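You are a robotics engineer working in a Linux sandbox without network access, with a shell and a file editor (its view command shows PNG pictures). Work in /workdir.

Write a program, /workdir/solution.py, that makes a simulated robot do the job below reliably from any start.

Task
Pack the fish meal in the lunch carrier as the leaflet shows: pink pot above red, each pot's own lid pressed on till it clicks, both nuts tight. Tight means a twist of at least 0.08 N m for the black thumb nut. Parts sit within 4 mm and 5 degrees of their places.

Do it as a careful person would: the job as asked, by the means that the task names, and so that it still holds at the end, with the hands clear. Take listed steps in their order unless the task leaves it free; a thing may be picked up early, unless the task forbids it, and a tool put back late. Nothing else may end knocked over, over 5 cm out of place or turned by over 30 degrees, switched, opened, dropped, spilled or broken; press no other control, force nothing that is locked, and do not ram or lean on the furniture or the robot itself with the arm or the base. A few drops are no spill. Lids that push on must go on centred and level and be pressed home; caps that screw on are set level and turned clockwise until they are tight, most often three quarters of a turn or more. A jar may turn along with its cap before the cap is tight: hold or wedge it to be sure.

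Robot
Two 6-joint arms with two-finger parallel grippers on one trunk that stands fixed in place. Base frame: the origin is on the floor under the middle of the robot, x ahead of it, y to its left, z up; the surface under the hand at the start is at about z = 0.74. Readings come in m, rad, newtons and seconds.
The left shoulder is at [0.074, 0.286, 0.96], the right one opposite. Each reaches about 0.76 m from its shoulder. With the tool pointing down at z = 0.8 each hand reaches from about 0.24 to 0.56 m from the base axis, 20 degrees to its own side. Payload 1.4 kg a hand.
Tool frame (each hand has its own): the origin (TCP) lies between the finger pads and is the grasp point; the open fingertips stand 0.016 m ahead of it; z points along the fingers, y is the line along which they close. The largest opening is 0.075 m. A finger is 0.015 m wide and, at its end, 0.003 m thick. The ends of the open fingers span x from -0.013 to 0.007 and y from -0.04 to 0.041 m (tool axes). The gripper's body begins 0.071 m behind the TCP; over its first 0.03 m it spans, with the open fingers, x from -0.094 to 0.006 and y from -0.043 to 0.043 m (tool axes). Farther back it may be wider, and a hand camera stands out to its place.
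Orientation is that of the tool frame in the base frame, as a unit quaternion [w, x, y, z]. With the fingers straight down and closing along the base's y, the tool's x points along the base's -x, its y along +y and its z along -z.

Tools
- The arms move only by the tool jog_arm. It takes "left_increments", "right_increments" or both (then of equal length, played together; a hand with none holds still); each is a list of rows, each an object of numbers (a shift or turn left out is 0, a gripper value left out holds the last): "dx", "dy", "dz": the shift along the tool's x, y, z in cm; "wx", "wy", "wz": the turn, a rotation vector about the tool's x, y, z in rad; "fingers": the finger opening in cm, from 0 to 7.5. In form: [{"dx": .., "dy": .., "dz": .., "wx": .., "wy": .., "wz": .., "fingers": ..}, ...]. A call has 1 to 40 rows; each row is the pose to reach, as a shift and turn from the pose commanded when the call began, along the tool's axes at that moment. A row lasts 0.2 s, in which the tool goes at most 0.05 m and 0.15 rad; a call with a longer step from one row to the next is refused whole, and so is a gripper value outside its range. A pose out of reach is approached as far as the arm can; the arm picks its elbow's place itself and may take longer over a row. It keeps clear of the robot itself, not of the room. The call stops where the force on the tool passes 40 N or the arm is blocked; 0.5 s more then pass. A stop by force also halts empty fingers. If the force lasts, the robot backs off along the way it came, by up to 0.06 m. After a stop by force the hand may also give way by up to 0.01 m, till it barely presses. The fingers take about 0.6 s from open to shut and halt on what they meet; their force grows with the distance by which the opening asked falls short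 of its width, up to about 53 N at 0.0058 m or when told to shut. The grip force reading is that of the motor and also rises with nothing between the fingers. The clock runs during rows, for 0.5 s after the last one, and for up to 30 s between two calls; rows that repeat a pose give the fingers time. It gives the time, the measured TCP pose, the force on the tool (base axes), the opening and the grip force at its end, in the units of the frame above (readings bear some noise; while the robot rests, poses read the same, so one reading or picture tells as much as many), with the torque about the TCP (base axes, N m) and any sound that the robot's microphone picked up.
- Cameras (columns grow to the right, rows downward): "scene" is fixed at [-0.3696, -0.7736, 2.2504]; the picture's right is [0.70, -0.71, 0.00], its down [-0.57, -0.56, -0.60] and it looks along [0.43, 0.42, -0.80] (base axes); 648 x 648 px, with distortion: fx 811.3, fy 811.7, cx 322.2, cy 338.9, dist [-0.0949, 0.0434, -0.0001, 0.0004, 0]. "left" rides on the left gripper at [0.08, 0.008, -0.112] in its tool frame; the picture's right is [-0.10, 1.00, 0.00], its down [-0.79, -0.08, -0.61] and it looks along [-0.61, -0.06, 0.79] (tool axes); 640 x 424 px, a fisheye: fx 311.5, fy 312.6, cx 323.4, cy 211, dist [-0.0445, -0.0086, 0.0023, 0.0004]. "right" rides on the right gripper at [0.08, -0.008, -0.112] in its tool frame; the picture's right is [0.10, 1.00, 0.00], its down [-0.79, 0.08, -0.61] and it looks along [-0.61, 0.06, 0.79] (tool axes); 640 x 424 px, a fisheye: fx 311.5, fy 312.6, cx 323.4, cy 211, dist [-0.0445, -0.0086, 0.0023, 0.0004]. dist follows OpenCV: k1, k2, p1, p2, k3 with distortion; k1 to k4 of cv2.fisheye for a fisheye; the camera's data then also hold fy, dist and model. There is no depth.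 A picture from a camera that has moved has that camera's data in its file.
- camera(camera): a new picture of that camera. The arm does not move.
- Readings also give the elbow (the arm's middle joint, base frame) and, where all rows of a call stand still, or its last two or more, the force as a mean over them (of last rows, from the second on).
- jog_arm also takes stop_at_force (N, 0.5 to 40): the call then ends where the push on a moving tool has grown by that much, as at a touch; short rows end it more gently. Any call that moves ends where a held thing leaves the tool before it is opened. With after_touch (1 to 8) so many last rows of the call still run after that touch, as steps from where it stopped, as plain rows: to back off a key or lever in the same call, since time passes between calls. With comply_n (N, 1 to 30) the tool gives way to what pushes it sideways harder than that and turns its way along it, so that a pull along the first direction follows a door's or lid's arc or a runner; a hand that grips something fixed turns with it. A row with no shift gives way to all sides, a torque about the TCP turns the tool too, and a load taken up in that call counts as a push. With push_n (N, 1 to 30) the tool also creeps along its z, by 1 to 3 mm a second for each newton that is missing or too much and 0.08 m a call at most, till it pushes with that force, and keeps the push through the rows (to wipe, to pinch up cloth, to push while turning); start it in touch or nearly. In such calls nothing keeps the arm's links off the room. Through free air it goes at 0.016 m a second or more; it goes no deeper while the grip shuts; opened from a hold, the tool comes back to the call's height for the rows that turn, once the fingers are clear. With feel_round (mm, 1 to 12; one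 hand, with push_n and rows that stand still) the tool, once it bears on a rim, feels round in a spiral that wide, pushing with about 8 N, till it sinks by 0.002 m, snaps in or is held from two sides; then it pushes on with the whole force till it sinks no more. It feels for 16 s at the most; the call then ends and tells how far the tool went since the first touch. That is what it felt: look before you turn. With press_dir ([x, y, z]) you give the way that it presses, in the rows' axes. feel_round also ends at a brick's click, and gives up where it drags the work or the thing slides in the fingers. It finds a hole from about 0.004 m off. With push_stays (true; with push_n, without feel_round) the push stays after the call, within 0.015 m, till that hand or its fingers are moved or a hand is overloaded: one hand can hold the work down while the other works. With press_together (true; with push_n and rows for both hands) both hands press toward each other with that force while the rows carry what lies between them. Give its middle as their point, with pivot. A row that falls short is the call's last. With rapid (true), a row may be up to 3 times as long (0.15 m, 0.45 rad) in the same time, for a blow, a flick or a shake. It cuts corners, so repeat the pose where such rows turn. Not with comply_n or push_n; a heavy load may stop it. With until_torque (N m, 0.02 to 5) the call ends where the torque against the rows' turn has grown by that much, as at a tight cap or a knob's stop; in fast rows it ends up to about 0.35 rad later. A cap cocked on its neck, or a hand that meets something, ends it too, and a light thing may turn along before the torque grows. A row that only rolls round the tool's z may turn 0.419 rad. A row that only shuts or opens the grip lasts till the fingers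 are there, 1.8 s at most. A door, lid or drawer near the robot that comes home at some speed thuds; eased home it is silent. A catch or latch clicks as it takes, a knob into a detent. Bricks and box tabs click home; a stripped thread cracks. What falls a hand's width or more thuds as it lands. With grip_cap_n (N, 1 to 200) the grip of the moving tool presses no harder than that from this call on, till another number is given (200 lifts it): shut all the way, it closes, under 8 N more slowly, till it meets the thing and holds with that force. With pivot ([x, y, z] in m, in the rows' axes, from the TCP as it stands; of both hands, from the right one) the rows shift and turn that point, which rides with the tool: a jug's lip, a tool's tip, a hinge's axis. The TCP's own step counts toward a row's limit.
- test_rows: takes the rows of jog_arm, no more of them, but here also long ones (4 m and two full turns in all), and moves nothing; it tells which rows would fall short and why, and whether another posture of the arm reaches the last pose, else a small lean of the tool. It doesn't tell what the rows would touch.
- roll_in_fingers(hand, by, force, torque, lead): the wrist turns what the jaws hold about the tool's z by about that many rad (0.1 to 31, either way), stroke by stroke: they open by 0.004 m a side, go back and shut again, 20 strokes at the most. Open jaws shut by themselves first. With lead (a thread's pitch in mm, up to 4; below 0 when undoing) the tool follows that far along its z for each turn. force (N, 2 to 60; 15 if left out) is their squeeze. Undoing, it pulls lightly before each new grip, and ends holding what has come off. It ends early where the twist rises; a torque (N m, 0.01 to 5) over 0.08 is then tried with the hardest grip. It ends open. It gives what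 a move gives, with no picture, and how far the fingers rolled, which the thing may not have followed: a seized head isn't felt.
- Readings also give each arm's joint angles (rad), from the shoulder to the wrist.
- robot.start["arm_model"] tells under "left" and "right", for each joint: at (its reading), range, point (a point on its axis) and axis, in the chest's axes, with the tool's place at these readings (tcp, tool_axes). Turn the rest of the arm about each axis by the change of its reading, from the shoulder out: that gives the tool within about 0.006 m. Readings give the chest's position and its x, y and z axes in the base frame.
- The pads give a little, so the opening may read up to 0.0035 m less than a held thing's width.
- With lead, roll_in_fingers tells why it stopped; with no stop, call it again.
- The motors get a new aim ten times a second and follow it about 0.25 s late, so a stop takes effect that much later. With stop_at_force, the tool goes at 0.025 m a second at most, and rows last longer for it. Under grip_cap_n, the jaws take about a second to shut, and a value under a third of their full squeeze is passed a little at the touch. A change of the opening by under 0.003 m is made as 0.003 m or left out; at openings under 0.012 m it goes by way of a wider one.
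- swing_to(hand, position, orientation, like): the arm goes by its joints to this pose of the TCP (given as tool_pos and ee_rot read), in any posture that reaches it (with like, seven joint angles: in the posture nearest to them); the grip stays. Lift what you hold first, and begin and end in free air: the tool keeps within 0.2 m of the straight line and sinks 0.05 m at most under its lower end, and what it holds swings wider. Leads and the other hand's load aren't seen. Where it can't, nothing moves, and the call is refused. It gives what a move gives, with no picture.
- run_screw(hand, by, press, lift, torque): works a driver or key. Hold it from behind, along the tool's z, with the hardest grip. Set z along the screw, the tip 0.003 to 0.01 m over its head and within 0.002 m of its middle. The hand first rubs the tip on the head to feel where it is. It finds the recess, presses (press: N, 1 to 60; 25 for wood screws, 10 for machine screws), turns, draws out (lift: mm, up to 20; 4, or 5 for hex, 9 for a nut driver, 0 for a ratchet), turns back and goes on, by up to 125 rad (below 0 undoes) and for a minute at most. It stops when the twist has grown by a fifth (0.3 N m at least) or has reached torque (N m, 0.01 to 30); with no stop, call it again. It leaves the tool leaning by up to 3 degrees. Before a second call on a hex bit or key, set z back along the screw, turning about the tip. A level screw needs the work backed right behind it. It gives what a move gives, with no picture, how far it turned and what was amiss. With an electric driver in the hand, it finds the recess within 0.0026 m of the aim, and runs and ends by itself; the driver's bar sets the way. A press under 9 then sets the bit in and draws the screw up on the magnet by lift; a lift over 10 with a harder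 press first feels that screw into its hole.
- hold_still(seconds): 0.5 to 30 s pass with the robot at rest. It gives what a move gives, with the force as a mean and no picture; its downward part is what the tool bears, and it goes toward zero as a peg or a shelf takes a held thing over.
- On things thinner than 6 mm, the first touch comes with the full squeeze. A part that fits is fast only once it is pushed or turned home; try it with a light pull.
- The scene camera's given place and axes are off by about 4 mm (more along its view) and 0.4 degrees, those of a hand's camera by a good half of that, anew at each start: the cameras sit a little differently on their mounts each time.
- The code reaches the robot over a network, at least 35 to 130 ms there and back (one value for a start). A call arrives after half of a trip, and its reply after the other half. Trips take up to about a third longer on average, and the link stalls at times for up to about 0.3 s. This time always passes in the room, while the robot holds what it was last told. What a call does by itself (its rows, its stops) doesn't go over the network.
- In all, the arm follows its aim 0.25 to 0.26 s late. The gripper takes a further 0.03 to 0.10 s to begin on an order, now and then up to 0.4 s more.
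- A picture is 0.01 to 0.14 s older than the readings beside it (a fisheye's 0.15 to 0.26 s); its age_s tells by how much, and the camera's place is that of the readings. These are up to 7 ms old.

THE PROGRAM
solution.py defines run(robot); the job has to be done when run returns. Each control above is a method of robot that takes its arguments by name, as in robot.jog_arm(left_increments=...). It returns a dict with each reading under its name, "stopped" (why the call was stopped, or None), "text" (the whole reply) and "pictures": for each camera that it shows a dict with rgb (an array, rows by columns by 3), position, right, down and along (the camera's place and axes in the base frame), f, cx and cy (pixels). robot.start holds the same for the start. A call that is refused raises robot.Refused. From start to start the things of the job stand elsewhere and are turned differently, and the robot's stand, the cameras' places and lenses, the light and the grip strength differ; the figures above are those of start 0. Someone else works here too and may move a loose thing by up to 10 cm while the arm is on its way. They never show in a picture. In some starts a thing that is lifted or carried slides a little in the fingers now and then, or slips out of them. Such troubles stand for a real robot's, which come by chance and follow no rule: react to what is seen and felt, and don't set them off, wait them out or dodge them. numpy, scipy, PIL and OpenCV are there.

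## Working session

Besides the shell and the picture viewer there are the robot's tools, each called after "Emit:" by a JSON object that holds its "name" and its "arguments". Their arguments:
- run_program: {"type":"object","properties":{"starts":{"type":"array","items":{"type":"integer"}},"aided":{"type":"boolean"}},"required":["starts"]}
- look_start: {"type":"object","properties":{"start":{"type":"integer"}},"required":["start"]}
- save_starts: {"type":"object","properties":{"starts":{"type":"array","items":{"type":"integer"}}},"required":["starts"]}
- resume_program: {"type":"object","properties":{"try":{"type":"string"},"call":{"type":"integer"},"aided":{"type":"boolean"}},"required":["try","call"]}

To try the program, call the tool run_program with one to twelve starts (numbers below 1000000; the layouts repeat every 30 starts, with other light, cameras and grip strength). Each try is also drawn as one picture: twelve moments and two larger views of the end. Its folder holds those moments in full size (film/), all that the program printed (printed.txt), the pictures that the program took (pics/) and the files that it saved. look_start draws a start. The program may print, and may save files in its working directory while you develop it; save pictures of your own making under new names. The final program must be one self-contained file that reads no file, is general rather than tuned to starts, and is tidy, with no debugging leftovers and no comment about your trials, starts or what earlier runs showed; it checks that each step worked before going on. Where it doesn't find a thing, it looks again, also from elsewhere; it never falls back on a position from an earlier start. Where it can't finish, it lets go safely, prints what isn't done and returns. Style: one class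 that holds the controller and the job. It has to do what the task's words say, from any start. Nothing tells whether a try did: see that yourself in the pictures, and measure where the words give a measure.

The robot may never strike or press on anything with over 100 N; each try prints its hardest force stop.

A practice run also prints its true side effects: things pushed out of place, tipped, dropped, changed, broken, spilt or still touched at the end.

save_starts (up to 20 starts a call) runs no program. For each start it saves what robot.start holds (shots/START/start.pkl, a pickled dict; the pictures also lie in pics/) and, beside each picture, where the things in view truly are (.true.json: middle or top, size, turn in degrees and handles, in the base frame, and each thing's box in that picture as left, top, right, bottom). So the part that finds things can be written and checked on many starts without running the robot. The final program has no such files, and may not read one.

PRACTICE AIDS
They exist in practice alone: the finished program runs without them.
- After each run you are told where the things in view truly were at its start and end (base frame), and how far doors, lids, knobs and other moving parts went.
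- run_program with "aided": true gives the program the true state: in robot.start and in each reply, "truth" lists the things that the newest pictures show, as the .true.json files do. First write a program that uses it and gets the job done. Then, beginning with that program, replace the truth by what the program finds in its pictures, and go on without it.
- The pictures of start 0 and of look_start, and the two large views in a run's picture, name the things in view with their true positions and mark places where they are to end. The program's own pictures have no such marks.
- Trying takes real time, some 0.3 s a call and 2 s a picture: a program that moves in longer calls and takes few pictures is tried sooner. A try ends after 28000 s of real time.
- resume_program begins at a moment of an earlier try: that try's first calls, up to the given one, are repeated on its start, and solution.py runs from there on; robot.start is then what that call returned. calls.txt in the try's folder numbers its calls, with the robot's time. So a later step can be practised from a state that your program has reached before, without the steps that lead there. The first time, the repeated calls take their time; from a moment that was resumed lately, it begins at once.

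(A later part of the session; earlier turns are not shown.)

```bash
cd /workdir; cat parts/d_find.py parts/e_reach.py
```

```text
# ---------------------------------------------------------------- calibrating and finding

def mount_from_fingers(hand, pictures, opening):
    """Where the camera sits on the tool, from where it sees the open fingers."""
    lightest = np.percentile([p["rgb"] for p in pictures], 75, axis=0).astype(np.uint8)
    view = new_view({**pictures[0], "rgb": lightest}, camera_mount(hand), [])
    paths = [(np.array(FINGER_OUTLINE) * MM + (0, opening / 2, 0)) * (1, side, 1) for side in (1, -1)]
    fingers = SimpleNamespace(pose=np.eye(4), shape=shape([], (0, 0), 0, 0))
    fingers.shape.edges = [pair for path in paths for pair in zip(path, path[1:])]
    fit = new_fit([view], [fingers], [(spread(2.5, 2.5, 0.1, 0.1), [(view, np.eye(6))])])
    search(fit, 0, [view])
    for reach in (1.5, 1.0, 0.7):
        polish(fit, reach)
    return view.pose


def matched_rays(views):
    """For each two views, the rays to the features that both show."""
    sift, features = cv2.SIFT_create(1200, contrastThreshold=0.012, enable_precise_upscale=True), []
    for view in views:
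        mask = cv2.erode(view.mask, np.ones((9, 9)))
        mask[290:] = 0
        points, marks = sift.detectAndCompute(cv2.cvtColor(view.rgb, cv2.COLOR_RGB2GRAY), mask)
        if len(points) > 2:
            rays = to_rays(view, np.array([p.pt for p in points]))
            features.append((view, rays, np.sqrt(marks / marks.sum(1, keepdims=True))))
    pairs = []
    for (a, rays_a, marks_a), (b, rays_b, marks_b) in combinations(features, 2):
        unlike = 1 - marks_a @ marks_b.T
        best, (first, second) = unlike.argmin(1), np.sort(unlike, axis=1)[:, :2].T
        good = (unlike.argmin(0)[best] == np.arange(len(best))) & (first < 0.55 * second)
        pairs.append((a, b, rays_a[good], rays_b[best[good]]))
    return pairs


def epipolar_equations(a, b, rays_a, rays_b, tolerance):
    """Normal equations for the twist of view a against view b that makes their rays meet."""
    u, v = rays_a @ a.pose[:3, :3].T, rays_b @ b.pose[:3, :3].T
    base = a.pose[:3, 3] - b.pose[:3, 3]
    normal = np.cross(u, v)
    scale = np.sqrt((np.cross(base, u) ** 2 + np.cross(base, v) ** 2).sum(1)) + 1e-9
    miss = normal @ base / scale
    normal = normal - np.outer(normal @ base, base) / (base @ base)
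    rows = np.c_[normal, np.cross(a.pose[:3, 3], normal) + np.cross(u, np.cross(v, base))] / scale[:, None]
    weight = 1 / (2 * tolerance * (1 + (miss / tolerance) ** 2)) ** 2
    return a, b, rows.T @ (rows * weight[:, None]), -rows.T @ (weight * miss)


CELL = 1.5 * MM


def seen_from_above(views, box, level):
    """The views' mean edges and mean colours on a level plane; rows run along y, columns along x."""
    x, y = np.meshgrid(*[low + CELL * np.arange(4 * int((high - low) / CELL / 4)) for low, high in (box[:2], box[2:])])
    coarse = cv2.resize(np.dstack([x, y, np.full_like(x, level)]), None, fx=0.25, fy=0.25)
    total, edges, colours = 1e-9, 0, 0
    for view in views:
        pixels = cv2.resize(to_pixels(view, coarse).astype(np.float32), x.shape[::-1])
        weight = sample(view.mask, pixels, cv2.INTER_NEAREST)[..., None] / np.float32(
            ((x - view.pose[0, 3]) ** 2 + (y - view.pose[1, 3]) ** 2 + 0.05)[..., None])
        flat = sample(view.rgb, pixels)
        total, edges, colours = total + weight, edges + weight * edge_field(flat), colours + weight * flat
    return np.float32(edges / (total + 3)), np.uint8(colours / total)


def rim_template(kind, yaw):
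    """The edge field of a part's plainest rim."""
    form = SHAPES[kind]
    x, y = np.meshgrid(*[np.arange(-58, 59) * CELL] * 2)
    if kind == "handle":
        along, across = x * np.cos(yaw) + y * np.sin(yaw), y * np.cos(yaw) - x * np.sin(yaw)
        sides, ends = np.abs(across) - form.radius, np.abs(along) - 0.083
        miss, angle = np.maximum(sides, ends), yaw + np.pi / 2 * (sides > ends)
    else:
        miss, angle = np.hypot(x, y) - form.radius, np.arctan2(y, x)
    weight = np.exp(-0.5 * (miss / (1.7 * MM)) ** 2)
    return np.float32(np.dstack([np.cos(2 * angle), np.sin(2 * angle)]) * (weight / weight.sum())[..., None])


def colour_of(thing, views, things):
    """Names the colour of a thing's top."""
    ring = np.exp(1j * np.arange(12) * np.pi / 6) * 0.6 * thing.shape.radius
    points = apply(thing.pose, np.c_[ring.real, ring.imag, np.full(12, thing.shape.level)])
    colours, drums = [np.empty((0, 3))], drums_of(things)
    for view in views:
        pixels = to_pixels(view, points)[None]
        seen = sample(view.mask, pixels, cv2.INTER_NEAREST)[0] > 0
        colours.append(sample(view.smooth, pixels)[0, seen & ~hidden(points, view.pose[:3, 3], drums)])
    colours = np.concatenate(colours)
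    if not len(colours):
        return None
    hue, saturation, value = cv2.cvtColor(np.float32([[np.median(colours, axis=0) / 255]]), cv2.COLOR_RGB2HSV)[0, 0]
    if value < 0.4 and saturation < 0.3:
        return "black"
    miss = {name: abs(saturation * np.exp(1j * (hue - h) * DEG) - s) for name, (h, s) in TINTS.items()}
    return min(miss, key=miss.get)


def refine(things, views, scenery, sigma):
    """Moves some things as one body to where the views show them."""
    fit = new_fit(views, things, [block(sigma, *things)], scenery)
    search(fit, 0, views)
    for reach in (1.5, 1.0):
        polish(fit, reach)


def candidates(kind, views, box, foot):
    """The likeliest poses of a part that stands at some height inside a box (x, x, y, y)."""
    box = np.add(box, (-0.07, 0.07, -0.07, 0.07))
    edges = seen_from_above(views, box, foot + SHAPES[kind].level)[0]
    best, yaws = np.full(edges.shape[:2], -np.inf, np.float32), np.zeros(edges.shape[:2])
    for yaw in np.arange(0, 180 if kind == "handle" else 1, 3) * DEG:
        template = rim_template(kind, yaw)
        votes = sum(cv2.filter2D(edges[..., i], -1, template[..., i]) for i in (0, 1))
        yaws[votes > best], best = yaw, np.maximum(best, votes)
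    peaks = sorted(np.argwhere(best == cv2.dilate(best, np.ones((15, 15)))), key=lambda peak: -best[tuple(peak)])
    return [upright((box[0] + column * CELL, box[2] + row * CELL, foot), yaws[row, column])
            for row, column in peaks[:60]]


def turn_to_fit(thing, views):
    """Turns a frame or tier so that its rods or ears lie on the pictures' edges."""
    drums = thing.shape.drums
    ears = SimpleNamespace(shape=shape(drums[np.abs(drums[:, 0]) > 0.05], (0, 0), 0, 0))
    scores = {}
    for yaw in np.arange(0, 180, 2) * DEG:
        ears.pose = thing.pose = upright(thing.pose[:3, 3], yaw)
        lines = [outline(ears, view, drums_of([thing])) for view in views]
        scores[yaw] = sum(edge_match(line, line.view.edges[1]).sum() for line in lines if line)
    thing.pose = upright(thing.pose[:3, 3], max(scores, key=scores.get))


def nearest_views(views, pose, count):
    """The views that show a place best."""
    def distance(view):
        shown = sample(view.mask, to_pixels(view, pose[None, None, :3, 3]), cv2.INTER_NEAREST)[0, 0]
        return np.linalg.norm(view.pose[:3, 3] - pose[:3, 3]) + (not shown)
    return sorted(views, key=distance)[:count]


def detect(wanted, views, box, known):
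    """Finds the wanted parts (kind, colour) inside a box, clear of the known things."""
    wanted, chosen = list(wanted), []
    for kinds in (("frame", "rice tier", "cup tier", "cover", "handle"), ("pot", "lid"), ("nut",)):
        found, around = [], known + chosen
        for kind in sorted(set(kinds) & {kind for kind, _ in wanted}):
            poses = candidates(kind, views, box, TABLE if kind == "frame" else TRAY)
            things = [new_thing(kind, pose) for pose in poses]
            things = [t for t in things if all(room_between(t, other) > -0.012 for other in around)]
            for thing in things[:4 + 2 * sum(k == kind for k, _ in wanted)]:
                near = nearest_views(views, thing.pose, 5)
                refine([thing], near, around, spread(2, 2.5, 0.3, 1.5))
                if kind in ("frame", "rice tier", "cup tier"):
                    turn_to_fit(thing, near)
                    refine([thing], near, around, spread(1, 1, 0.3, 1.5))
                if thing.shape.radius < 0.03 and thing.shape.round:
                    thing = new_thing(kind, thing.pose, colour_of(thing, near, around))
                found.append((support(thing, near, around + [thing]), thing))
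        for score, thing in sorted(found, key=lambda entry: -entry[0]):
            clear = all(room_between(thing, other) > -0.005 for other in known + chosen)
            if score > 0.25 and clear and (thing.kind, thing.colour) in wanted:
                wanted.remove((thing.kind, thing.colour))
                chosen.append(thing)
    return chosen


def find_trays(views):
    """The corners of the two trays: rectangles that are greener just inside than just outside."""
    box = (0.1, 0.86, -0.66, 0.66)
    colours = np.log(seen_from_above(views, box, TRAY + 0.005)[1] + np.float32(8))
    green = colours[..., 1] - colours[..., 0]
    green = np.clip(green - np.median(green), 0, 0.3)
    x, y = np.meshgrid(*[np.arange(-140, 141) * CELL] * 2)
    best, yaws, trays = np.zeros_like(green), np.zeros_like(green), []
    for yaw in np.arange(-15, 16) * DEG:
        outside = np.maximum(np.abs(x * np.cos(yaw) + y * np.sin(yaw)) - TRAY_SIZE[0] / 2,
                             np.abs(y * np.cos(yaw) - x * np.sin(yaw)) - TRAY_SIZE[1] / 2)
        template = np.float32(-np.sign(outside) * (np.abs(outside) < 0.01))
        votes = cv2.filter2D(green, -1, template, borderType=cv2.BORDER_CONSTANT)
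        yaws[votes > best], best = yaw, np.maximum(best, votes)
    for _ in range(2):
        row, column = np.unravel_index(best.argmax(), best.shape)
        middle = box[0] + column * CELL, box[2] + row * CELL
        trays.append(cv2.boxPoints((middle, TRAY_SIZE, yaws[row, column] / DEG)))
        best[max(row - 230, 0):row + 230] = 0
    return trays


def depth_in(trays, pose):
    """How far inside a tray's edge a place is; below 0 beside the trays."""
    return max((cv2.pointPolygonTest(tray, tuple(pose[:2, 3]), True) for tray in trays), default=-1.0)


def rims_of(trays):
    """The trays' rims as lying cylinders."""
    rows = [np.empty((0, 10))]
    for tray in trays:
        corners = tray + 0.025 * (tray.mean(0) - tray)
        for start, run in zip(corners, np.roll(corners, -1, 0) - corners):
            length = np.linalg.norm(run)
            rows.append([[*start, TRAY + 0.003, *run / length, 0, length, 0.004, 0, False]])
    return np.concatenate(rows)


def camera_pose(arm, q):
    return placed(arm, q) @ screw(arm.fix[9:]) @ arm.mount


def calibrate(arms, views, things, pairs, tolerances):
    """Settles each arm's errors (joint angles, foot, camera mount) so that all its views agree."""
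    blocks = []
    for arm in arms:
        members = []
        for view in views:
            if view.arm is arm:
                tool, twists = forward(arm.hand, view.q + arm.fix[:6])
                mount = about(tool[:3, 3]) @ np.kron(np.eye(2), tool[:3, :3])
                members.append((view, np.c_[twists, np.eye(6)[:, :3], mount]))
        blocks.append((np.r_[JOINT_ERROR, 0.01, 0.01, 0.005, spread(0.5, 0.5, 0.25, 0.25)], members))
    blocks += [(JOINT_PLAY, [(view, forward(view.arm.hand, view.q)[1])]) for view in views]
    blocks += [block(spread(5, 1.5, 0.3, 3), thing) for thing in things]
    fit = new_fit(views, things, blocks)
    known = np.concatenate([arm.fix for arm in arms] + [view.play for view in views])
    fit.values[:len(known)] = known
    for tolerance in tolerances:
        polish(fit, 1.5, [epipolar_equations(*pair, tolerance) for pair in pairs])
        for arm, part in zip(arms, fit.parts):
            arm.fix = fit.values[part].copy()
        for view, part in zip(views, fit.parts[len(arms):]):
            view.play = fit.values[part].copy()
            view.pose = camera_pose(view.arm, view.q + view.play)


def locate(views, group, target, held, tool, scenery):
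    """Settles a group of things and a held one in the first view's frame; a second view sees them from aside."""
    own, aside = views[:1], views[1:]
    blocks = [block(spread(0.6, 0.6, 0.3, 0.5) if t.seat else spread(2.5, 1.5, 2 if t.shape.round else 0.5, 2), t)
              for t in group]
    whole, stages = len(blocks), []
    if group:
        blocks.append(block(spread(3, 2, 0.4, 2 if group[0].seat else 0.5), *group))
        stages.append((whole, aside or own))
    if aside:
        blocks.append(block(spread(3, 2.5, 0.6, 0.6), *group, *aside))
        stages.append((whole + 1, own))
    if held:
        slip = (2.5, 0.7, 2.5, 0.7, 2.5, 0.7) if held.shape.round else (3, 1, 3, 2.5, 2, 3)
        stages.append((len(blocks), own))
        blocks.append((np.multiply(slip, np.repeat([MM, DEG], 3)),
                       [(held, about(apply(tool, PAD)) @ np.kron(np.eye(2), tool[:3, :3]))]))
    if aside:
        stages += [(index, views) for index, _ in stages]
    if target and not target.seat:
        stages.append((group.index(target), views))
    fit = new_fit(views, group + [held] * bool(held), blocks, scenery)
    for index, judges in stages:
        search(fit, index, judges)
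    for reach in (1.5, 1.0, 0.7, 0.7):
        polish(fit, reach)


# ---------------------------------------------------------------- grips and ways

def handling(hand, tips, opening, parting, squeeze, width, entry=0, hover=30, pitch=22, pitches=range(-15, 58, 6)):
    """In mm, N and degrees: the fingertips' height on the part, the openings before, after and while holding
    it, how far it sinks after meeting the carrier, the gap for a first look, and the best pitch of the hand."""
    return SimpleNamespace(hand=hand, tips=tips * MM, opening=opening * MM, parting=parting * MM, squeeze=squeeze,
                           width=width * MM, entry=entry * MM, hover=hover * MM, pitch=pitch * DEG,
                           pitches=np.array(pitches) * DEG)


HANDLING = {
    "frame": handling(None, 155, 30, 30, 200, 5.5, pitch=26, pitches=(14, 26, 38)),
    "rice tier": handling("left", 31.5, 18, 14, 200, 2.6, 36.5, 50, 22, (8, 15, 22, 29, 36, 43)),
    "cup tier": handling("left", 30.5, 18, 14, 200, 2.6, 36.5, 50, 22, (8, 15, 22, 29, 36, 43)),
    "pot": handling("right", 17, 62, 55, 12, 46.5, hover=52),
    "lid": handling("right", 1.5, 68, 60, 12, 52.7),
    "cover": handling("left", 9.5, 40, 36, 25, 23.2, hover=50, pitch=15),
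    "handle": handling("right", 36, 36, 30, 200, 13.2, hover=20, pitch=-5, pitches=(-15, -5, 5, 15)),
    "nut": handling("right", 3, 42, 33, 20, 25, hover=20, pitch=12),
}
PAD, TIPS, SLEEVE = np.array([[1, 0, 16], [4, 0, 16], [-2, 0, 7]]) * MM


def grip_at(height, pitch):
    """The tool's pose with its pads on the z axis and its tips at this height."""
    return shift(z=height + 5 * MM * abs(np.sin(pitch))) @ pointing(0, pitch) @ pose_of(-PAD)


def grips_of(kind):
    """Yields the ways to hold a part: a cost, and the tool's pose in the part's axes."""
    how, spots = HANDLING[kind], [np.eye(4)]
    if kind == "frame":
        spots = [shift(ROD_X) @ turn(2, heading * DEG) for heading in range(0, 360, 15)]
    elif "tier" in kind:
        spots = [turn(2, heading * DEG) @ shift(y=y) for y in (-0.0595, 0.0595) for heading in range(-40, 41, 10)]
    for spot, pitch in product(spots, how.pitches):
        cost = abs(pitch - how.pitch) / (20 * DEG)
        if kind == "handle":
            for lean in range(-36, 37, 9):
                yield cost + abs(lean) / 30, shift(z=how.tips) @ pointing(0, pitch, lean * DEG) @ pose_of(-SLEEVE)
        else:
            yield cost, spot @ grip_at(how.tips, pitch)
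        if kind == "nut":
            yield cost + 1.5, shift(-0.002) @ grip_at(how.tips + 0.005, pitch)


def lattice(corners):
    """Points on the faces of a block with eight corners."""
    corners = np.reshape(corners, (2, 2, 2, 3))
    for axis in range(3):
        first, last = corners.take(0, axis), corners.take(1, axis)
        corners = np.linspace(first, last, int(np.linalg.norm(last - first, axis=-1).max() / 0.008) + 2, axis=axis)
    outer = np.ones(corners.shape[:3], bool)
    outer[1:-1, 1:-1, 1:-1] = False
    return corners[outer]


# The gripper's rail, its motor, the camera and the camera's bracket.
HAND_BODY = np.concatenate([lattice(np.array(list(product(*box))) * MM) for box in (
    ((-94, 6), (-43, 43), (-100, -71)), ((-72, -16), (-28, 28), (-190, -100)),
    ((72, 102), (-20, 20), (-138, -108)), ((-16, 80), (-15, 15), (-160, -140)))])


def hand_points(opening):
    fingers = [finger_corners(opening, side)[:, [0, 1, 3, 2]] for side in (1, -1)]
    return np.concatenate([HAND_BODY] + [lattice(finger[i:i + 2]) for finger in fingers for i in range(3)])


def foot_points(thing):
    """Points round the lower rims of a thing, in its own axes."""
    angles = np.arange(32) * np.pi / 16
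    circle = np.c_[np.cos(angles), np.sin(angles), 0 * angles]
    return np.concatenate([row[:3] + row[7] * circle for row in thing.shape.drums])


def clearance(pose, points, drums):
    """The least distance from a hand's points to the drums, the table and the robot's body, up to 2 cm."""
    points = apply(pose, points)
    trunk = np.maximum(points[:, 0] - 0.165, points[:, 2] - 0.85).min()
    room = min(0.02, trunk, points[:len(HAND_BODY), 2].min() - TRAY - 0.003)
    ends = np.stack([drums[:, :3], drums[:, :3] + drums[:, 3:6] * drums[:, 6:7]])
    low, high = ends.min(0) - drums[:, 7:8] - 0.02, ends.max(0) + drums[:, 7:8] + 0.02
    for i in np.flatnonzero(((low < points.max(0)) & (high > points.min(0))).all(1)):
        near = points[((points > low[i]) & (points < high[i])).all(1)]
        room = distances(near, drums[i:i + 1]).min(initial=room)
    return room


def strain(arm, pose, lift, points, drums):
    """What it costs to bring a hand down to a pose from a lift above it: joints near their stops, little room."""
    ease = min(slack(arm, pose), slack(arm, shift(z=lift) @ pose))
    room = clearance(pose, points, drums) if ease > 0.12 else 0
    if room < MM:
        return np.inf
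    return max(3.5 - 10 * ease, 0) ** 2 + max(3 - room / 0.004, 0) ** 2 + 0.3 * angles_for(arm, pose)[5] ** 2


def headroom(points, drums, floor):
    """How far the points have to rise to pass well over the drums and a floor."""
    middle, lying = drums[:, :3] + drums[:, 3:6] * drums[:, 6:7] / 2, np.abs(drums[:, 5]) < 0.5
    radius = np.where(lying, drums[:, 6] / 2, drums[:, 7])
    top = middle[:, 2] + np.where(lying, drums[:, 7], drums[:, 6] / 2)
    near = np.hypot(points[:, :1] - middle[:, 0], points[:, 1:2] - middle[:, 1]) < radius + 0.015
    return (np.where(near, top + 0.02, floor).max(1, initial=floor) - points[:, 2]).max()


def between(a, b, step):
    """Poses on the straight line from a (left out) to b, at most a step apart."""
    run, spin = b[:3, 3] - a[:3, 3], rotvec(b @ inverse(a))
    count = int(max(np.linalg.norm(run), np.linalg.norm(spin) / 4) / step) + 1
    return [pose_of(a[:3, 3] + share * run, Rotation.from_rotvec(share * spin).as_matrix() @ a[:3, :3])
            for share in np.arange(1, count + 1) / count]


def azimuth_of(arm, pose):
    x, y, _ = pose[:3, 3] - shoulder(arm.hand)
    return np.arctan2(y, x)


def arc(arm, a, b, height):
    """Poses at one height that swing round the shoulder from over a to over b and keep a load upright."""
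    def polar(pose):
        azimuth = azimuth_of(arm, pose)
        heading = azimuth + wrap(np.arctan2(-pose[0, 1], pose[1, 1]) - azimuth)
        tilt = rotvec(turn(2, -heading) @ pose @ turn(1, np.pi))
        return np.array([apart(pose, pose_of(shoulder(arm.hand))), azimuth, heading, *tilt])

    start, end = polar(a), polar(b)
    count = int(max(apart(a, b) / 0.025, np.abs(end - start)[2:].max() / 0.11)) + 2
    return [upright([*shoulder(arm.hand)[:2], height], azimuth) @ shift(radius) @ turn(2, heading - azimuth)
            @ screw(np.array([0, 0, 0, *tilt])) @ turn(1, np.pi)
            for radius, azimuth, heading, *tilt in np.linspace(start, end, count)]


def within_reach(arm, pose):
    """The pose, or the nearest one toward or away from the shoulder that the arm takes with ease."""
    azimuth = azimuth_of(arm, pose)
    for pull in sorted(np.arange(-40, 21) * 0.005, key=abs):
        moved = shift(pull * np.cos(azimuth), pull * np.sin(azimuth)) @ pose
        if slack(arm, moved) > 0.1:
            return moved
    raise RuntimeError("a pose on the way is out of reach")


# ---------------------------------------------------------------- places in the carrier

def new_seat(base, offset, mouth=0.0):
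    """A place on another part (or on the table, with no base); what guides a part in stands a mouth higher."""
    return SimpleNamespace(base=base, offset=offset, mouth=mouth)


def seat_pose(seat):
    mouth = (seat.base.pose if seat.base else np.eye(4)) @ seat.offset @ shift(z=seat.mouth)
    return upright(mouth[:3, 3] - seat.mouth * UP, yaw_of(mouth))


def rod_seat(frame, height, x=0.0):
    return new_seat(frame, shift(x, 0, height), ROD_TOP - height)


def side_miss(thing, seat):
    """How far, as seen from above, a part's holes or its foot are from being over its place."""
    points = np.array([[x, 0, HANDLING[thing.kind].entry] for x in ((0,) if thing.shape.round else (-ROD_X, ROD_X))])
    return np.linalg.norm((apply(thing.pose, points) - apply(seat_pose(seat), points))[:, :2], axis=1).max()


def height_over(thing, seat):
    return thing.pose[2, 3] - seat_pose(seat)[2, 3]


def seated(thing, seat):
    rocking = thing.shape.radius * np.sin(tilt_of(inverse(seat.base.pose) @ thing.pose))
    return side_miss(thing, seat) < 3 * MM and height_over(thing, seat) + rocking / 2 < 3 * MM
```

```bash
cd /workdir; sed -n 1,330p parts/f_job.py
```

```text
# ---------------------------------------------------------------- the controller and the job

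WORKTOP = (0.17, 0.82, -0.62, 0.62)
# For the left hand, mirrored for the right: x, y, z, and heading, pitch and lean in degrees.
LOOKOUTS = ((0.32, 0.32, 0.98, 0, 0, 0), (0.29, 0.33, 0.95, -80, 5, 10), (0.42, 0.38, 0.92, -55, 25, 0),
            (0.42, 0.33, 0.93, 5, 18, 0), (0.36, 0.32, 0.89, -20, 38, 0), (0.34, 0.22, 0.98, 65, 8, -12),
            (0.33, 0.13, 1.0, 5, 14, 10), (0.33, 0.15, 0.99, -45, 15, -10))
WATCH = (-0.06, 0.265, 0.985, -20, 13, 0)
CARRIER_X, CARRIER_YAW = 0.34, -47 * DEG
FIRST_TIER, HANDLE_LEVEL, LOOSE_NUT, TIGHT_NUT, THREAD = 0.008, 0.167, 0.178, 0.1715, 0.001
SEEN = 0.3
AWKWARD = 4.5
ATTEMPTS = 7


def lookout(arm, row):
    x, y, z, heading, pitch, lean = row
    side = SIDE[arm.hand]
    return shift(x, side * y, z) @ pointing(side * heading * DEG, pitch * DEG, side * lean * DEG)


class LunchPacker:
    """Drives both arms and packs the carrier. A step that goes wrong raises RuntimeError and is tried again."""

    def __init__(self, robot):
        self.robot = robot
        self.troubles = (RuntimeError, robot.Refused)
        self.arms = {hand: SimpleNamespace(hand=hand, fix=np.zeros(15), mount=camera_mount(hand), trim=np.zeros(6),
                                           load=(0.0, PAD), held=None, grasp=None) for hand in SIDE}
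        self.things, self.stack, self.trays, self.clicked = [], [], [], False
        self.undone = [f"{colour} {kind}" if colour else kind for kind, colour in PARTS]
        self.note(robot.start)
        for arm in self.arms.values():
            arm.sent, arm.aim, self.active = arm.q, self.tool(arm), arm

    # -------- the arms

    def note(self, reading):
        for hand, arm in self.arms.items():
            axes = Rotation.from_quat(np.roll(reading[f"{hand}_ee_rot"], -1)).as_matrix()
            q = backward(hand, pose_of(reading[f"{hand}_tool_pos"], axes))
            arm.q = np.delete(reading[f"{hand}_joint angles"], 2) if q is None else q
            arm.width = reading[f"{hand}_gripper_width"]

    def call(self, control, **arguments):
        reply = getattr(self.robot, control)(**arguments)
        self.clicked |= any(sound in reply["text"] for sound in ("snap", "click"))
        if "left_tool_pos" in reply:
            self.note(reply)
        return reply

    def other(self, arm):
        return self.arms["left" if arm.hand == "right" else "right"]

    def tool(self, arm):
        return placed(arm, arm.q)

    def take_over(self, arm):
        """Commands the pose that the arm is in, so that later rows start from a known command."""
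        arm.sent, arm.aim, arm.trim = arm.q, self.tool(arm), np.zeros(6)
        pose = forward(arm.hand, arm.sent)[0]
        self.call("swing_to", hand=arm.hand, position=pose[:3, 3].tolist(),
                  orientation=np.roll(Rotation.from_matrix(pose[:3, :3]).as_quat(), 1).tolist())

    def command(self, arm, pose):
        """The joint command under which the soft joints come to a pose and bear the arm's load there."""
        q = angles_for(arm, pose)
        if q is None:
            raise RuntimeError("a pose is out of reach")
        tool, twists = forward(arm.hand, q)
        force = arm.load[0] * UP
        return q + arm.trim + twists.T @ np.r_[force, np.cross(apply(tool, arm.load[1]), force)] / JOINT_STIFFNESS

    def rows(self, arm, commands, **fingers):
        """Joint commands as the arguments of jog_arm."""
        origin = inverse(forward(arm.hand, arm.sent)[0])
        steps = [origin @ forward(arm.hand, q)[0] for q in commands]
        names = ("dx", "dy", "dz", "wx", "wy", "wz")
        return {f"{arm.hand}_increments": [dict(zip(names, np.r_[100 * step[:3, 3], rotvec(step)].tolist()), **fingers)
                                           for step in steps]}

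    def play(self, arm, commands, fingers=None, **options):
        reply = self.call("jog_arm", **self.rows(arm, commands, **fingers or {}), **options)
        arm.sent = commands[-1]
        if reply["stopped"] or "out of reach" in reply["text"]:
            raise RuntimeError(reply["stopped"] or "the arm fell short of a pose")

    def move(self, arm, *poses, step=0.03):
        """Goes through poses on straight lines."""
        way, commands = [arm.aim], [arm.sent]
        for pose in poses:
            way += between(way[-1], pose, step)
        for q in [self.command(arm, pose) for pose in way[1:]]:
            count = len(between(forward(arm.hand, commands[-1])[0], forward(arm.hand, q)[0], 0.034))
            commands.extend(np.linspace(commands[-1], q, count + 1)[1:])
        arm.aim = way[-1]
        for first in range(1, len(commands), 40):
            self.play(arm, commands[first:first + 40])

    def set_fingers(self, arm, opening, squeeze=200):
        self.play(arm, [arm.sent] * 2, {"fingers": 100 * opening}, grip_cap_n=squeeze)

    def correct(self, arm, pose):
        """Trims the command by part of what the joints lack to a pose."""
        q = angles_for(arm, pose)
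        if q is not None:
            arm.trim = np.clip(arm.trim + 0.6 * (q - arm.q), -0.04, 0.04)

    def home_in(self, arm, pose, tolerance=0.6 * MM):
        """Goes to a pose and trims until the readings agree with it. Gives the distance that is left."""
        for remaining in range(6, -1, -1):
            self.move(arm, pose, step=0.015)
            error = self.tool(arm)[:3, 3] - pose[:3, 3]
            twist = np.linalg.norm(rotvec(self.tool(arm) @ inverse(pose)))
            if not remaining or max(np.linalg.norm(error * (1, 1, 0.5)), twist / 12) < tolerance:
                return np.linalg.norm(error)
            self.correct(arm, pose)

    def steer(self, arm, goal, step):
        """Goes up or down in short moves, keeping to the line. Tells whether nothing held the hand back."""
        for pose in between(arm.aim, goal, step):
            self.move(arm, pose)
            lag = self.tool(arm)[2, 3] - pose[2, 3]
            if lag > 0.011:
                return False
            self.correct(arm, shift(z=lag) @ pose)
        return True

    def route(self, arm, start, goal, held, grasp):
        """A way from pose to pose: up, over everything and down. A load stays as low as it can."""
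        points, floor = hand_points(arm.width)[::3], 0.80
        height = min(max(start[2, 3], goal[2, 3]), 0.97)
        if held:
            points, height = np.r_[points, apply(grasp, foot_points(held))], min(start[2, 3], goal[2, 3])
            floor = TRAY + 0.014 if held.kind == "frame" else floor
        drums = drums_of([thing for thing in self.things if thing is not held])
        way = [within_reach(arm, pose) for pose in arc(arm, start, goal, height)]
        for _ in range(2):
            rises = [max(headroom(apply(pose, points), drums, floor), 0) for pose in way]
            way = [within_reach(arm, shift(z=max(rises[max(i - 1, 0):i + 2])) @ pose) for i, pose in enumerate(way)]
        first, last = (max(pair, key=lambda pose: pose[2, 3]) for pair in ((start, way[0]), (goal, way[-1])))
        return [first, first, *way[1:-1], last, last, goal, goal]

    def travel(self, arm, goal):
        self.move(arm, *self.route(arm, arm.aim, goal, arm.held, arm.grasp))

    def reachable(self, arm, thing, plan):
        """Asks the robot whether the arm gets to a part and on to its seat, past the trunk and the other arm."""
        try:
            commands = []
            for way in (self.route(arm, arm.aim, plan.pose, None, None),
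                        self.route(arm, plan.pose, plan.end, thing, inverse(plan.grip))):
                steps = [self.command(arm, pose) for a, b in zip(way, way[1:]) for pose in between(a, b, 0.02)]
                commands += steps[::len(steps) // 18 + 1] + steps[-1:]
            return "every row is in reach" in self.call("test_rows", **self.rows(arm, commands))["text"]
        except self.troubles:
            return False

    def stand_by(self, arm):
        """Takes a hand out of the other's way, to where its camera watches the carrier."""
        pose = lookout(arm, LOOKOUTS[0])
        if self.stack:
            pose = within_reach(arm, shift(*self.stack[0].pose[:2, 3]) @ lookout(arm, WATCH))
        if np.linalg.norm(pose - arm.aim) > 0.02:
            arm.trim = np.zeros(6)
            self.travel(arm, pose)
            self.set_fingers(arm, 0.014)

    # -------- the eyes

    def shoot(self, arm):
        picture = self.call("camera", camera=arm.hand)["pictures"][arm.hand]
        return picture, arm.q, [(self.tool(each), each.width) for each in self.arms.values()]

    def view(self, arm, shot=None):
        picture, q, hands = shot or self.shoot(arm)
        view = new_view(picture, camera_pose(arm, q), hands)
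        view.arm, view.q, view.play = arm, q, np.zeros(6)
        return view

    def survey(self, arm, variant):
        """Pictures of this hand's half of the table from all round; each variant looks from elsewhere."""
        shots = []
        self.travel(arm, lookout(arm, LOOKOUTS[0]))
        self.set_fingers(arm, 0.075)
        for row in LOOKOUTS:
            pose = lookout(arm, np.add(row, np.multiply(variant % 3, (0.01, 0.03, 0, 8, 0, 0))))
            self.travel(arm, within_reach(arm, pose))
            shots.append(self.shoot(arm))
        return shots

    def explore(self, attempt):
        """Calibrates both arms on their own pictures and finds the trays and all parts."""
        arms, views = list(self.arms.values()), []
        for arm in arms:
            self.take_over(arm)
        for hand in SIDE:
            arm = self.use(hand)
            shots = self.survey(arm, attempt)
            arm.mount = mount_from_fingers(hand, [shot[0] for shot in shots], arm.width)
            views += [self.view(arm, shot) for shot in shots]
        pairs = matched_rays(views)
        calibrate(arms, views, [], pairs, np.maximum(0.04 * 0.7 ** np.arange(14), 0.0012))
        things, self.trays = detect(PARTS, views, WORKTOP, []), find_trays(views)
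        if len(things) < len(PARTS) / 2:
            raise RuntimeError("the parts are not to be seen")
        offset = np.median([thing.pose[2, 3] - self.floor_at(thing.pose) for thing in things])
        for arm in arms:
            arm.fix[8] -= offset
        for view in views:
            view.pose = shift(z=-offset) @ view.pose
        for thing in things:
            thing.pose = upright([*thing.pose[:2, 3], self.floor_at(thing.pose)], yaw_of(thing.pose))
        calibrate(arms, views, things, pairs, [0.0012] * 5)
        for arm in arms:
            arm.aim = placed(arm, arm.sent)
        self.things, self.trays = things, find_trays(views)
        return things

    def floor_at(self, pose):
        return TRAY if depth_in(self.trays, pose) > 0 else TABLE

    def loose(self):
        return [thing for thing in self.things if not thing.seat]

    def restack(self):
        """Sets the packed parts back where their seats have them."""
        frame = self.stack[0]
        frame.pose = upright(frame.pose[:3, 3], yaw_of(frame.pose))
        for thing in self.stack[1:]:
            thing.pose = thing.seat.base.pose @ thing.seat.offset

    def look(self, arm, target=None):
        """Measures a target, what stands with it and what the hand holds. Tells how well the target shows."""
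        views, group, held = [self.view(arm)], [], arm.held
        if target and self.stack and apart(target.pose, self.stack[0].pose) < 0.085:
            views.append(self.view(self.other(arm)))
            self.restack()
            group = self.stack + [target] * (not target.seat)
        elif target:
            near = sorted(self.loose(), key=lambda thing: apart(thing.pose, target.pose))[:4]
            group = [t for t in near if t is not held and apart(t.pose, target.pose) < 0.13]
        if held:
            if held.shape.round:
                arm.grasp[:3, :3] = arm.grip[:3, :3].T
            held.pose = self.tool(arm) @ arm.grasp
        scenery = [thing for thing in self.things if thing not in group and thing is not held]
        locate(views, group, target, held, self.tool(arm), scenery)
        if held:
            arm.grasp = inverse(self.tool(arm)) @ held.pose
        return support(target or held, views, self.things)

    def confirm(self, arm, target):
        if self.look(arm, target) < SEEN:
            (self.stack[0] if target.seat else target).lost = True
            raise RuntimeError(f"the {target.name} is not where it was")

    def find_again(self, arm, variant):
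        """Surveys one half of the table anew and finds what has moved or has not been seen yet."""
        views = [self.view(arm, shot) for shot in self.survey(arm, variant)]
        if self.stack and self.stack[0].lost:
            self.find_carrier(views)
        for thing in self.loose():
            if not thing.lost and thing.pose[1, 3] * SIDE[arm.hand] > 0:
                near, others = nearest_views(views, thing.pose, 5), [t for t in self.things if t is not thing]
                refine([thing], near, others, spread(2, 2, 0.3, 1.5))
                thing.lost = support(thing, near, self.things) < SEEN
        known, wanted = [thing for thing in self.things if thing.seat or not thing.lost], list(PARTS)
        for thing in known:
            wanted.remove((thing.kind, thing.colour))
        for found in detect(wanted, views, WORKTOP, known):
            thing = next((t for t in self.loose() if t.lost and t.name == found.name), None)
            if thing:
                thing.pose, thing.lost = found.pose, False
            else:
                self.things.append(found)

    def find_carrier(self, views):
        frame = self.stack[0]
        top = [thing for thing in self.stack if thing.shape.radius > 0.05][-1]
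        (x, y), yaw, guesses = frame.pose[:2, 3], yaw_of(frame.pose), []
        for pose in candidates(top.kind, views, (x - 0.13, x + 0.13, y - 0.13, y + 0.13), top.pose[2, 3])[:4]:
            frame.pose, near = upright([*pose[:2, 3], TABLE]), nearest_views(views, pose, 5)
            turn_to_fit(frame, near)
            frame.pose = upright(frame.pose[:3, 3], yaw + wrap(yaw_of(frame.pose) - yaw, np.pi))
            self.restack()
            refine(self.stack, near, self.loose(), spread(3, 2, 0.3, 2))
            guesses.append((support(top, near, self.things), frame.pose))
        score, frame.pose = max(guesses, key=lambda guess: guess[0])
        frame.lost = score < SEEN
        self.restack()

    # -------- picking and placing

    def plan(self, arm, thing, seats, obstacles):
        """The best way for a hand to take a part to one of some seats, or None."""
        how, here = HANDLING[thing.kind], upright(thing.pose[:3, 3], yaw_of(thing.pose))
        drums = np.r_[drums_of([t for t in obstacles if t is not thing]), rims_of(self.trays)]
        spins = [turn(2, angle * DEG) for angle in range(0, 360, 10 if thing.shape.round else 180)]
        taking, leaving = hand_points(how.opening), hand_points(how.parting)

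        def rise(seat):
            return max(seat.mouth - how.entry, 0) + how.hover if seat.base else 0.02

        options, best = [], np.inf
        for price, grip in sorted(grips_of(thing.kind), key=lambda entry: entry[0]):
            if price > best + 1:
                break
            takes = [(strain(arm, here @ spin @ grip, 0.04, taking, drums), spin) for spin in spins]
            takes = [take for take in takes if take[0] < np.inf]
            if not takes:
                continue
            leaves = [(strain(arm, seat_pose(seat) @ spin @ grip, rise(seat), leaving, drums), spin, seat)
                      for seat in seats for spin in spins]
            rest, end, seat = min(leaves, key=lambda leave: leave[0])
            for first, spin in takes * bool(rest < np.inf):
                best = min(best, price + first + rest)
                options.append(SimpleNamespace(
                    cost=price + first + rest, hand=arm.hand, grip=spin @ grip, pose=here @ spin @ grip,
                    end=shift(z=rise(seat)) @ seat_pose(seat) @ end @ grip,
                    seat=new_seat(seat.base, seat.offset @ end @ inverse(spin), seat.mouth)))
        options.sort(key=lambda option: option.cost)
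        return next((option for option in options[:25] if self.reachable(arm, thing, option)), None)

    def holds(self, arm, thing):
        return arm.width > MM and abs(arm.width - HANDLING[thing.kind].width) < 3.5 * MM

    def pick(self, arm, thing, grip):
```

```bash
cd /workdir; sed -n 331,660p parts/f_job.py
```

```text
        how = HANDLING[thing.kind]
        depth = thing.shape.height - how.tips

        def above(height):
            return upright(thing.pose[:3, 3] + height * UP, yaw_of(thing.pose)) @ grip

        arm.trim = np.zeros(6)
        self.travel(arm, within_reach(arm, above(depth + 0.04)))
        self.set_fingers(arm, how.opening)
        self.confirm(arm, thing)
        self.home_in(arm, above(depth + 0.008), 1.5 * MM)
        self.confirm(arm, thing)
        if not self.steer(arm, above(0), 0.006) or self.home_in(arm, above(0), MM) > 4 * MM:
            raise RuntimeError(f"the fingers don't get down round the {thing.name}")
        self.confirm(arm, thing)
        self.set_fingers(arm, 0, how.squeeze)
        if not self.holds(arm, thing):
            raise RuntimeError(f"the fingers missed the {thing.name}")
        arm.held, arm.grip, arm.grasp = thing, grip, inverse(self.tool(arm)) @ thing.pose
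        arm.origin = new_seat(None, upright(thing.pose[:3, 3], yaw_of(thing.pose)))
        arm.load = thing.shape.weight, arm.grasp[:3, 3]
        self.move(arm, shift(z=0.02) @ arm.aim, shift(z=0.02) @ arm.aim, step=0.008)
        if not self.holds(arm, thing) or self.look(arm) < SEEN:
            raise RuntimeError(f"the {thing.name} is not in the fingers as it should be")

    def over(self, arm, seat, height):
        """The tool's pose that has the held part at a height over its seat."""
        return shift(z=height) @ seat_pose(seat) @ inverse(arm.grasp)

    def set_down(self, arm, seat):
        self.travel(arm, self.over(arm, seat, 0.02))
        self.look(arm)
        self.home_in(arm, self.over(arm, seat, 0.01), 1.5 * MM)
        self.steer(arm, self.over(arm, seat, -0.009), 0.004)
        thing = self.let_go(arm)
        thing.pose = upright([*thing.pose[:2, 3], seat.offset[2, 3]], yaw_of(thing.pose))
        self.confirm(arm, thing)

    def insert(self, arm, seat):
        """Lines the held part up over its seat by sight, lowers it and sees that it went in."""
        thing, how = arm.held, HANDLING[arm.held.kind]
        entry = seat.mouth - how.entry
        self.travel(arm, self.over(arm, seat, entry + how.hover))
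        self.confirm(arm, seat.base)
        for _ in range(4):
            for gap in (0.012, 0.007, 0.004, 0.004, 0.004, 0.004):
                self.home_in(arm, self.over(arm, seat, entry + gap), max(0.5 * MM, gap / 10))
                self.confirm(arm, seat.base)
                if gap < 0.005 and side_miss(thing, seat) < 0.6 * MM:
                    break
            down = shift(z=-height_over(thing, seat) - 0.009) @ self.over(arm, seat, height_over(thing, seat))
            if self.steer(arm, shift(z=entry + 0.002) @ down, 0.002):
                self.steer(arm, down, 0.008 if entry > 0.03 else 0.003)
            self.confirm(arm, seat.base)
            if seated(thing, seat):
                return
            self.steer(arm, self.over(arm, seat, entry + 0.014), 0.01)
            self.confirm(arm, seat.base)
        raise RuntimeError(f"the {thing.name} does not go in")

    def let_go(self, arm):
        """Stops bearing on a part that stands by itself, opens the fingers and lifts them clear of it."""
        thing, how = arm.held, HANDLING[arm.held.kind]
        arm.load = 0.0, PAD
        self.move(arm, shift(z=MM) @ self.tool(arm))
        thing.pose, arm.held = self.tool(arm) @ arm.grasp, None
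        self.set_fingers(arm, how.parting)
        self.steer(arm, shift(z=thing.shape.height - how.tips + 0.02) @ arm.aim, 0.008)
        return thing

    def free_seats(self, arm, thing):
        """Flat, empty places within easy reach."""
        spots, others = [], [other for other in self.things if other is not thing]
        for x, y in product(np.arange(0.32, 0.5, 0.015), SIDE[arm.hand] * np.arange(0.04, 0.55, 0.015)):
            pose = upright((x, y, self.floor_at(shift(x, y))), yaw_of(thing.pose))
            depth, reach = depth_in(self.trays, pose), apart(pose, pose_of(shoulder(arm.hand)))
            if depth > -0.08 and abs(depth) > thing.shape.radius + 0.02 and reach < 0.48:
                room = min(room_between(new_thing(thing.kind, pose), other) for other in others)
                if room > 0.015:
                    spots.append((apart(pose, thing.pose) / 10 - min(room, 0.04), pose))
        return [new_seat(None, pose) for _, pose in sorted(spots, key=lambda spot: spot[0])[:12:2]]

    def make_room(self, arm, thing, limit):
        """Moves a part to a better place, or first what stands in its way, if that costs less than a limit."""
        seats = self.free_seats(arm, thing)
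        plan = seats and self.plan(arm, thing, seats, self.things)
        alone = seats and self.plan(arm, thing, seats, self.stack)
        if alone and (not plan or plan.cost > max(alone.cost + 2, AWKWARD)):
            points = hand_points(HANDLING[thing.kind].opening)
            other = min((other for other in self.loose() if other is not thing),
                        key=lambda other: clearance(alone.pose, points, drums_of([other])))
            seats = self.free_seats(arm, other)
            clearing = seats and not other.moved and self.plan(arm, other, seats, self.things)
            if clearing and (not plan or clearing.cost < plan.cost):
                thing, plan = other, clearing
        if not plan or plan.cost > limit:
            return False
        self.pick(arm, thing, plan.grip)
        self.set_down(arm, plan.seat)
        thing.moved = True
        return True

    def recover(self, arm):
        """Frees a hand after a step went wrong: it puts back what it holds, or opens and rises."""
        thing = arm.held
        self.take_over(arm)
        if thing and self.holds(arm, thing):
            self.set_down(arm, arm.origin)
            return
        if thing:
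            thing.lost = True
        arm.held, arm.load = None, (0.0, PAD)
        self.set_fingers(arm, min(arm.width + 0.008, 0.075))
        self.move(arm, within_reach(arm, shift(z=0.04) @ arm.aim), step=0.015)

    def persist(self, step, *arguments):
        """Repeats a step until it gives a result."""
        for attempt in range(ATTEMPTS):
            try:
                result = step(attempt, *arguments)
                if result:
                    return result
            except self.troubles as trouble:
                print(f"Trying again: {trouble}")
                self.free_hand()
        raise RuntimeError("a step keeps going wrong")

    def free_hand(self):
        for _ in range(3):
            try:
                return self.recover(self.active)
            except self.troubles as trouble:
                print(f"While freeing the {self.active.hand} hand: {trouble}")
        raise RuntimeError(f"the {self.active.hand} hand can't be freed")

    def use(self, hand):
        """Gives the work to one hand while the other stands by."""
        arm = self.arms[hand]
        self.active = self.other(arm)
        self.stand_by(self.active)
        self.active = arm
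        return arm

    def part(self, kind, colour, hand, attempt):
        """The loose part of this sort that is nearest to the hand's shoulder, looked for again if need be."""
        def choice():
            matching = [t for t in self.loose() if (t.kind, t.colour) == (kind, colour)]
            return min(matching, key=lambda t: apart(t.pose, pose_of(shoulder(hand))), default=None)

        for side in sorted(SIDE, key=lambda side: side != hand) + [None]:
            if choice() and not any(thing.lost for thing in self.stack + [choice()]):
                return choice()
            if side:
                self.find_again(self.use(side), attempt)
        raise RuntimeError(f"the {kind} or the carrier is not to be found")

    # -------- the steps

    def stand_frame(self, attempt):
        """Stands the frame between the trays, where both hands reach over its rods."""
        frame = self.part("frame", None, "left", attempt)
        others = [thing for thing in self.things if thing is not frame]

        def crowding(spot):
            room = min(room_between(new_thing("frame", spot), other) for other in others)
            return (10 * max(depth_in(self.trays, spot) + 0.09, 0.025 - room, 0)
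                    + apart(spot, shift(CARRIER_X)))

        spot = min((upright((CARRIER_X + x, y, TABLE), CARRIER_YAW)
                    for x, y in product((0, 0.02, 0.04), np.arange(-12, 13) * 0.01)), key=crowding)
        if apart(frame.pose, spot) < 0.02 and abs(wrap(yaw_of(frame.pose) - CARRIER_YAW, np.pi)) < 10 * DEG:
            frame.seat = new_seat(None, frame.pose)
            self.stack.append(frame)
            return frame
        plans = [self.plan(arm, frame, [new_seat(None, spot)], self.things) for arm in self.arms.values()]
        if not any(plans):
            raise RuntimeError("no grip reaches the frame")
        plan = min(filter(None, plans), key=lambda plan: plan.cost)
        arm = self.use(plan.hand)
        self.pick(arm, frame, plan.grip)
        self.set_down(arm, plan.seat)
        return None

    def fit_part(self, attempt, kind, colour, seat):
        hand = HANDLING[kind].hand
        thing = self.part(kind, colour, hand, attempt)
        arm = self.use(hand)
        plan = self.plan(arm, thing, [seat], self.things)
        if not plan or plan.cost > AWKWARD and not thing.moved:
            if self.make_room(arm, thing, plan.cost - 1 if plan else np.inf):
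                return None
        if not plan:
            raise RuntimeError(f"no grip reaches the {thing.name}")
        self.pick(arm, thing, plan.grip)
        self.insert(arm, plan.seat)
        self.let_go(arm)
        self.confirm(arm, thing)
        if not seated(thing, plan.seat):
            raise RuntimeError(f"the {thing.name} does not sit in its place")
        thing.seat = plan.seat
        self.stack.append(thing)
        return thing

    def press_lid(self, attempt, lid):
        """Presses on a lid's middle with the shut fingertips, ever harder, until it clicks."""
        arm = self.use("right")
        axes = (upright(UP, yaw_of(lid.pose)) @ arm.grip)[:3, :3]

        def over(gap):
            return pose_of(lid.pose[:3, 3] + (lid.shape.height + gap) * UP, axes) @ pose_of(-TIPS)

        self.move(arm, over(0.02))
        self.set_fingers(arm, 0)
        self.confirm(arm, lid)
        self.home_in(arm, over(0.004))
        self.steer(arm, over(-0.005), 0.003)
        self.clicked = False
        for force in range(4, 35, 3):
            arm.load = -force, TIPS
            self.move(arm, arm.aim, arm.aim)
            if self.clicked:
                break
        arm.load = 0.0, PAD
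        self.move(arm, over(0), over(0.02), step=0.01)
        return self.clicked

    def plan_strokes(self, nut):
        """The hand, its pitch and the headings of the easiest wide clockwise stroke round a nut."""
        how, options = HANDLING["nut"], []
        points, drums = hand_points(how.parting), drums_of([thing for thing in self.things if thing is not nut])
        for arm, pitch in product(self.arms.values(), np.arange(0, 25, 6) * DEG):
            headings = azimuth_of(arm, nut.pose) + np.arange(120, -121, -15) * DEG
            costs = [strain(arm, upright(nut.pose[:3, 3], heading) @ grip_at(how.tips, pitch), 0.03, points, drums)
                     for heading in headings]
            for first, last in combinations(range(len(headings)), 2):
                if 4 <= last - first <= 8:
                    cost = max(costs[first:last + 1]) + pitch / (12 * DEG) + 0.8 * (first - last)
                    options.append((cost, arm.hand, pitch, headings[first:last + 1]))
        cost, *strokes = min(options, key=lambda option: option[0])
        if cost == np.inf:
            raise RuntimeError("no hand gets round the nut")
        return strokes

    def tighten_nut(self, attempt, nut):
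        """Turns a nut down its rod, stroke by stroke, until it holds the wrist back."""
        hand, pitch, sweep = self.plan_strokes(nut)
        arm, how, lags = self.use(hand), HANDLING["nut"], []
        turns = (sweep[0] - sweep[-1]) / (2 * np.pi)

        def at(heading, height=0.0):
            return upright(nut.pose[:3, 3] + height * UP, heading) @ grip_at(how.tips, pitch)

        self.travel(arm, at(sweep[0], 0.03))
        self.set_fingers(arm, how.parting)
        self.confirm(arm, nut)
        self.home_in(arm, at(sweep[0], 0.016), MM)
        self.steer(arm, at(sweep[0]), 0.005)
        for stroke in range(int(10 / turns)):
            arm.trim = np.zeros(6)
            if stroke % 3 == 0:
                self.confirm(arm, nut)
            self.move(arm, at(sweep[0]))
            self.set_fingers(arm, 0, 12)
            if not self.holds(arm, nut):
                raise RuntimeError("the fingers missed the nut")
            for headings in np.array_split(sweep[1:], len(sweep) // 2):
                self.move(arm, *[at(heading, -0.002 * (stroke < 3)) for heading in headings])
                lags.append((arm.q[5] - arm.sent[5]) * JOINT_STIFFNESS[5] * SIDE[hand])
                tight = sum(lag > np.median(lags) + 0.09 for lag in lags[-3:]) > 1
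                if tight:
                    break
            self.set_fingers(arm, how.parting)
            if tight:
                self.steer(arm, shift(z=0.03) @ arm.aim, 0.008)
                return True
            nut.seat.offset[2, 3] = max(nut.seat.offset[2, 3] - turns * THREAD, TIGHT_NUT)
            nut.pose[2, 3] = seat_pose(nut.seat)[2, 3]
            self.move(arm, *map(at, sweep[::-1]))
        raise RuntimeError("the nut does not get tight")

    def add(self, kind, colour, seat, fasten=None):
        thing = self.persist(self.fit_part, kind, colour, seat)
        if fasten:
            self.persist(fasten, thing)
        self.undone.remove(thing.name)
        return thing

    def pack(self):
        """The leaflet's steps, in its order."""
        frame = self.persist(self.stand_frame)
        self.undone.remove("frame")
        self.add("rice tier", None, rod_seat(frame, FIRST_TIER))
        # Each pair of pots is laid out from here, so the second stands over the first: pink over red.
        corner = pose_of(shoulder("right"))
        for level, colours in ((1, ("yellow", "red")), (2, ("green", "pink"))):
            tier = self.add("cup tier", None, rod_seat(frame, FIRST_TIER + level * TIER_STEP))
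            rings = [new_seat(tier, shift(0, y, NEST), 0.007) for y in (RING_Y, -RING_Y)]
            rings.sort(key=lambda ring: -apart(seat_pose(ring), corner))
            pots = [self.add("pot", colour, ring) for colour, ring in zip(colours, rings)]
            for pot in pots[::-1]:
                self.add("lid", pot.colour, new_seat(pot, shift(z=0.026), 0.006), self.press_lid)
        self.add("cover", None, new_seat(tier, shift(z=TIER_STEP), NEST))
        self.add("handle", None, rod_seat(frame, HANDLE_LEVEL))
        for x in (ROD_X, -ROD_X):
            self.add("nut", "black", rod_seat(frame, LOOSE_NUT, x), self.tighten_nut)

    def work(self):
        try:
            self.persist(self.explore)
            self.pack()
        except self.troubles as trouble:
            print(f"Stopped: {trouble}")
        for arm in self.arms.values():
            try:
                self.travel(arm, lookout(arm, LOOKOUTS[0]))
            except self.troubles as trouble:
                print(f"The {arm.hand} hand stays where it is: {trouble}")
        print(f"Not done: {', '.join(self.undone)}" if self.undone else "The lunch carrier is packed.")


def run(robot):
    LunchPacker(robot).work()
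```

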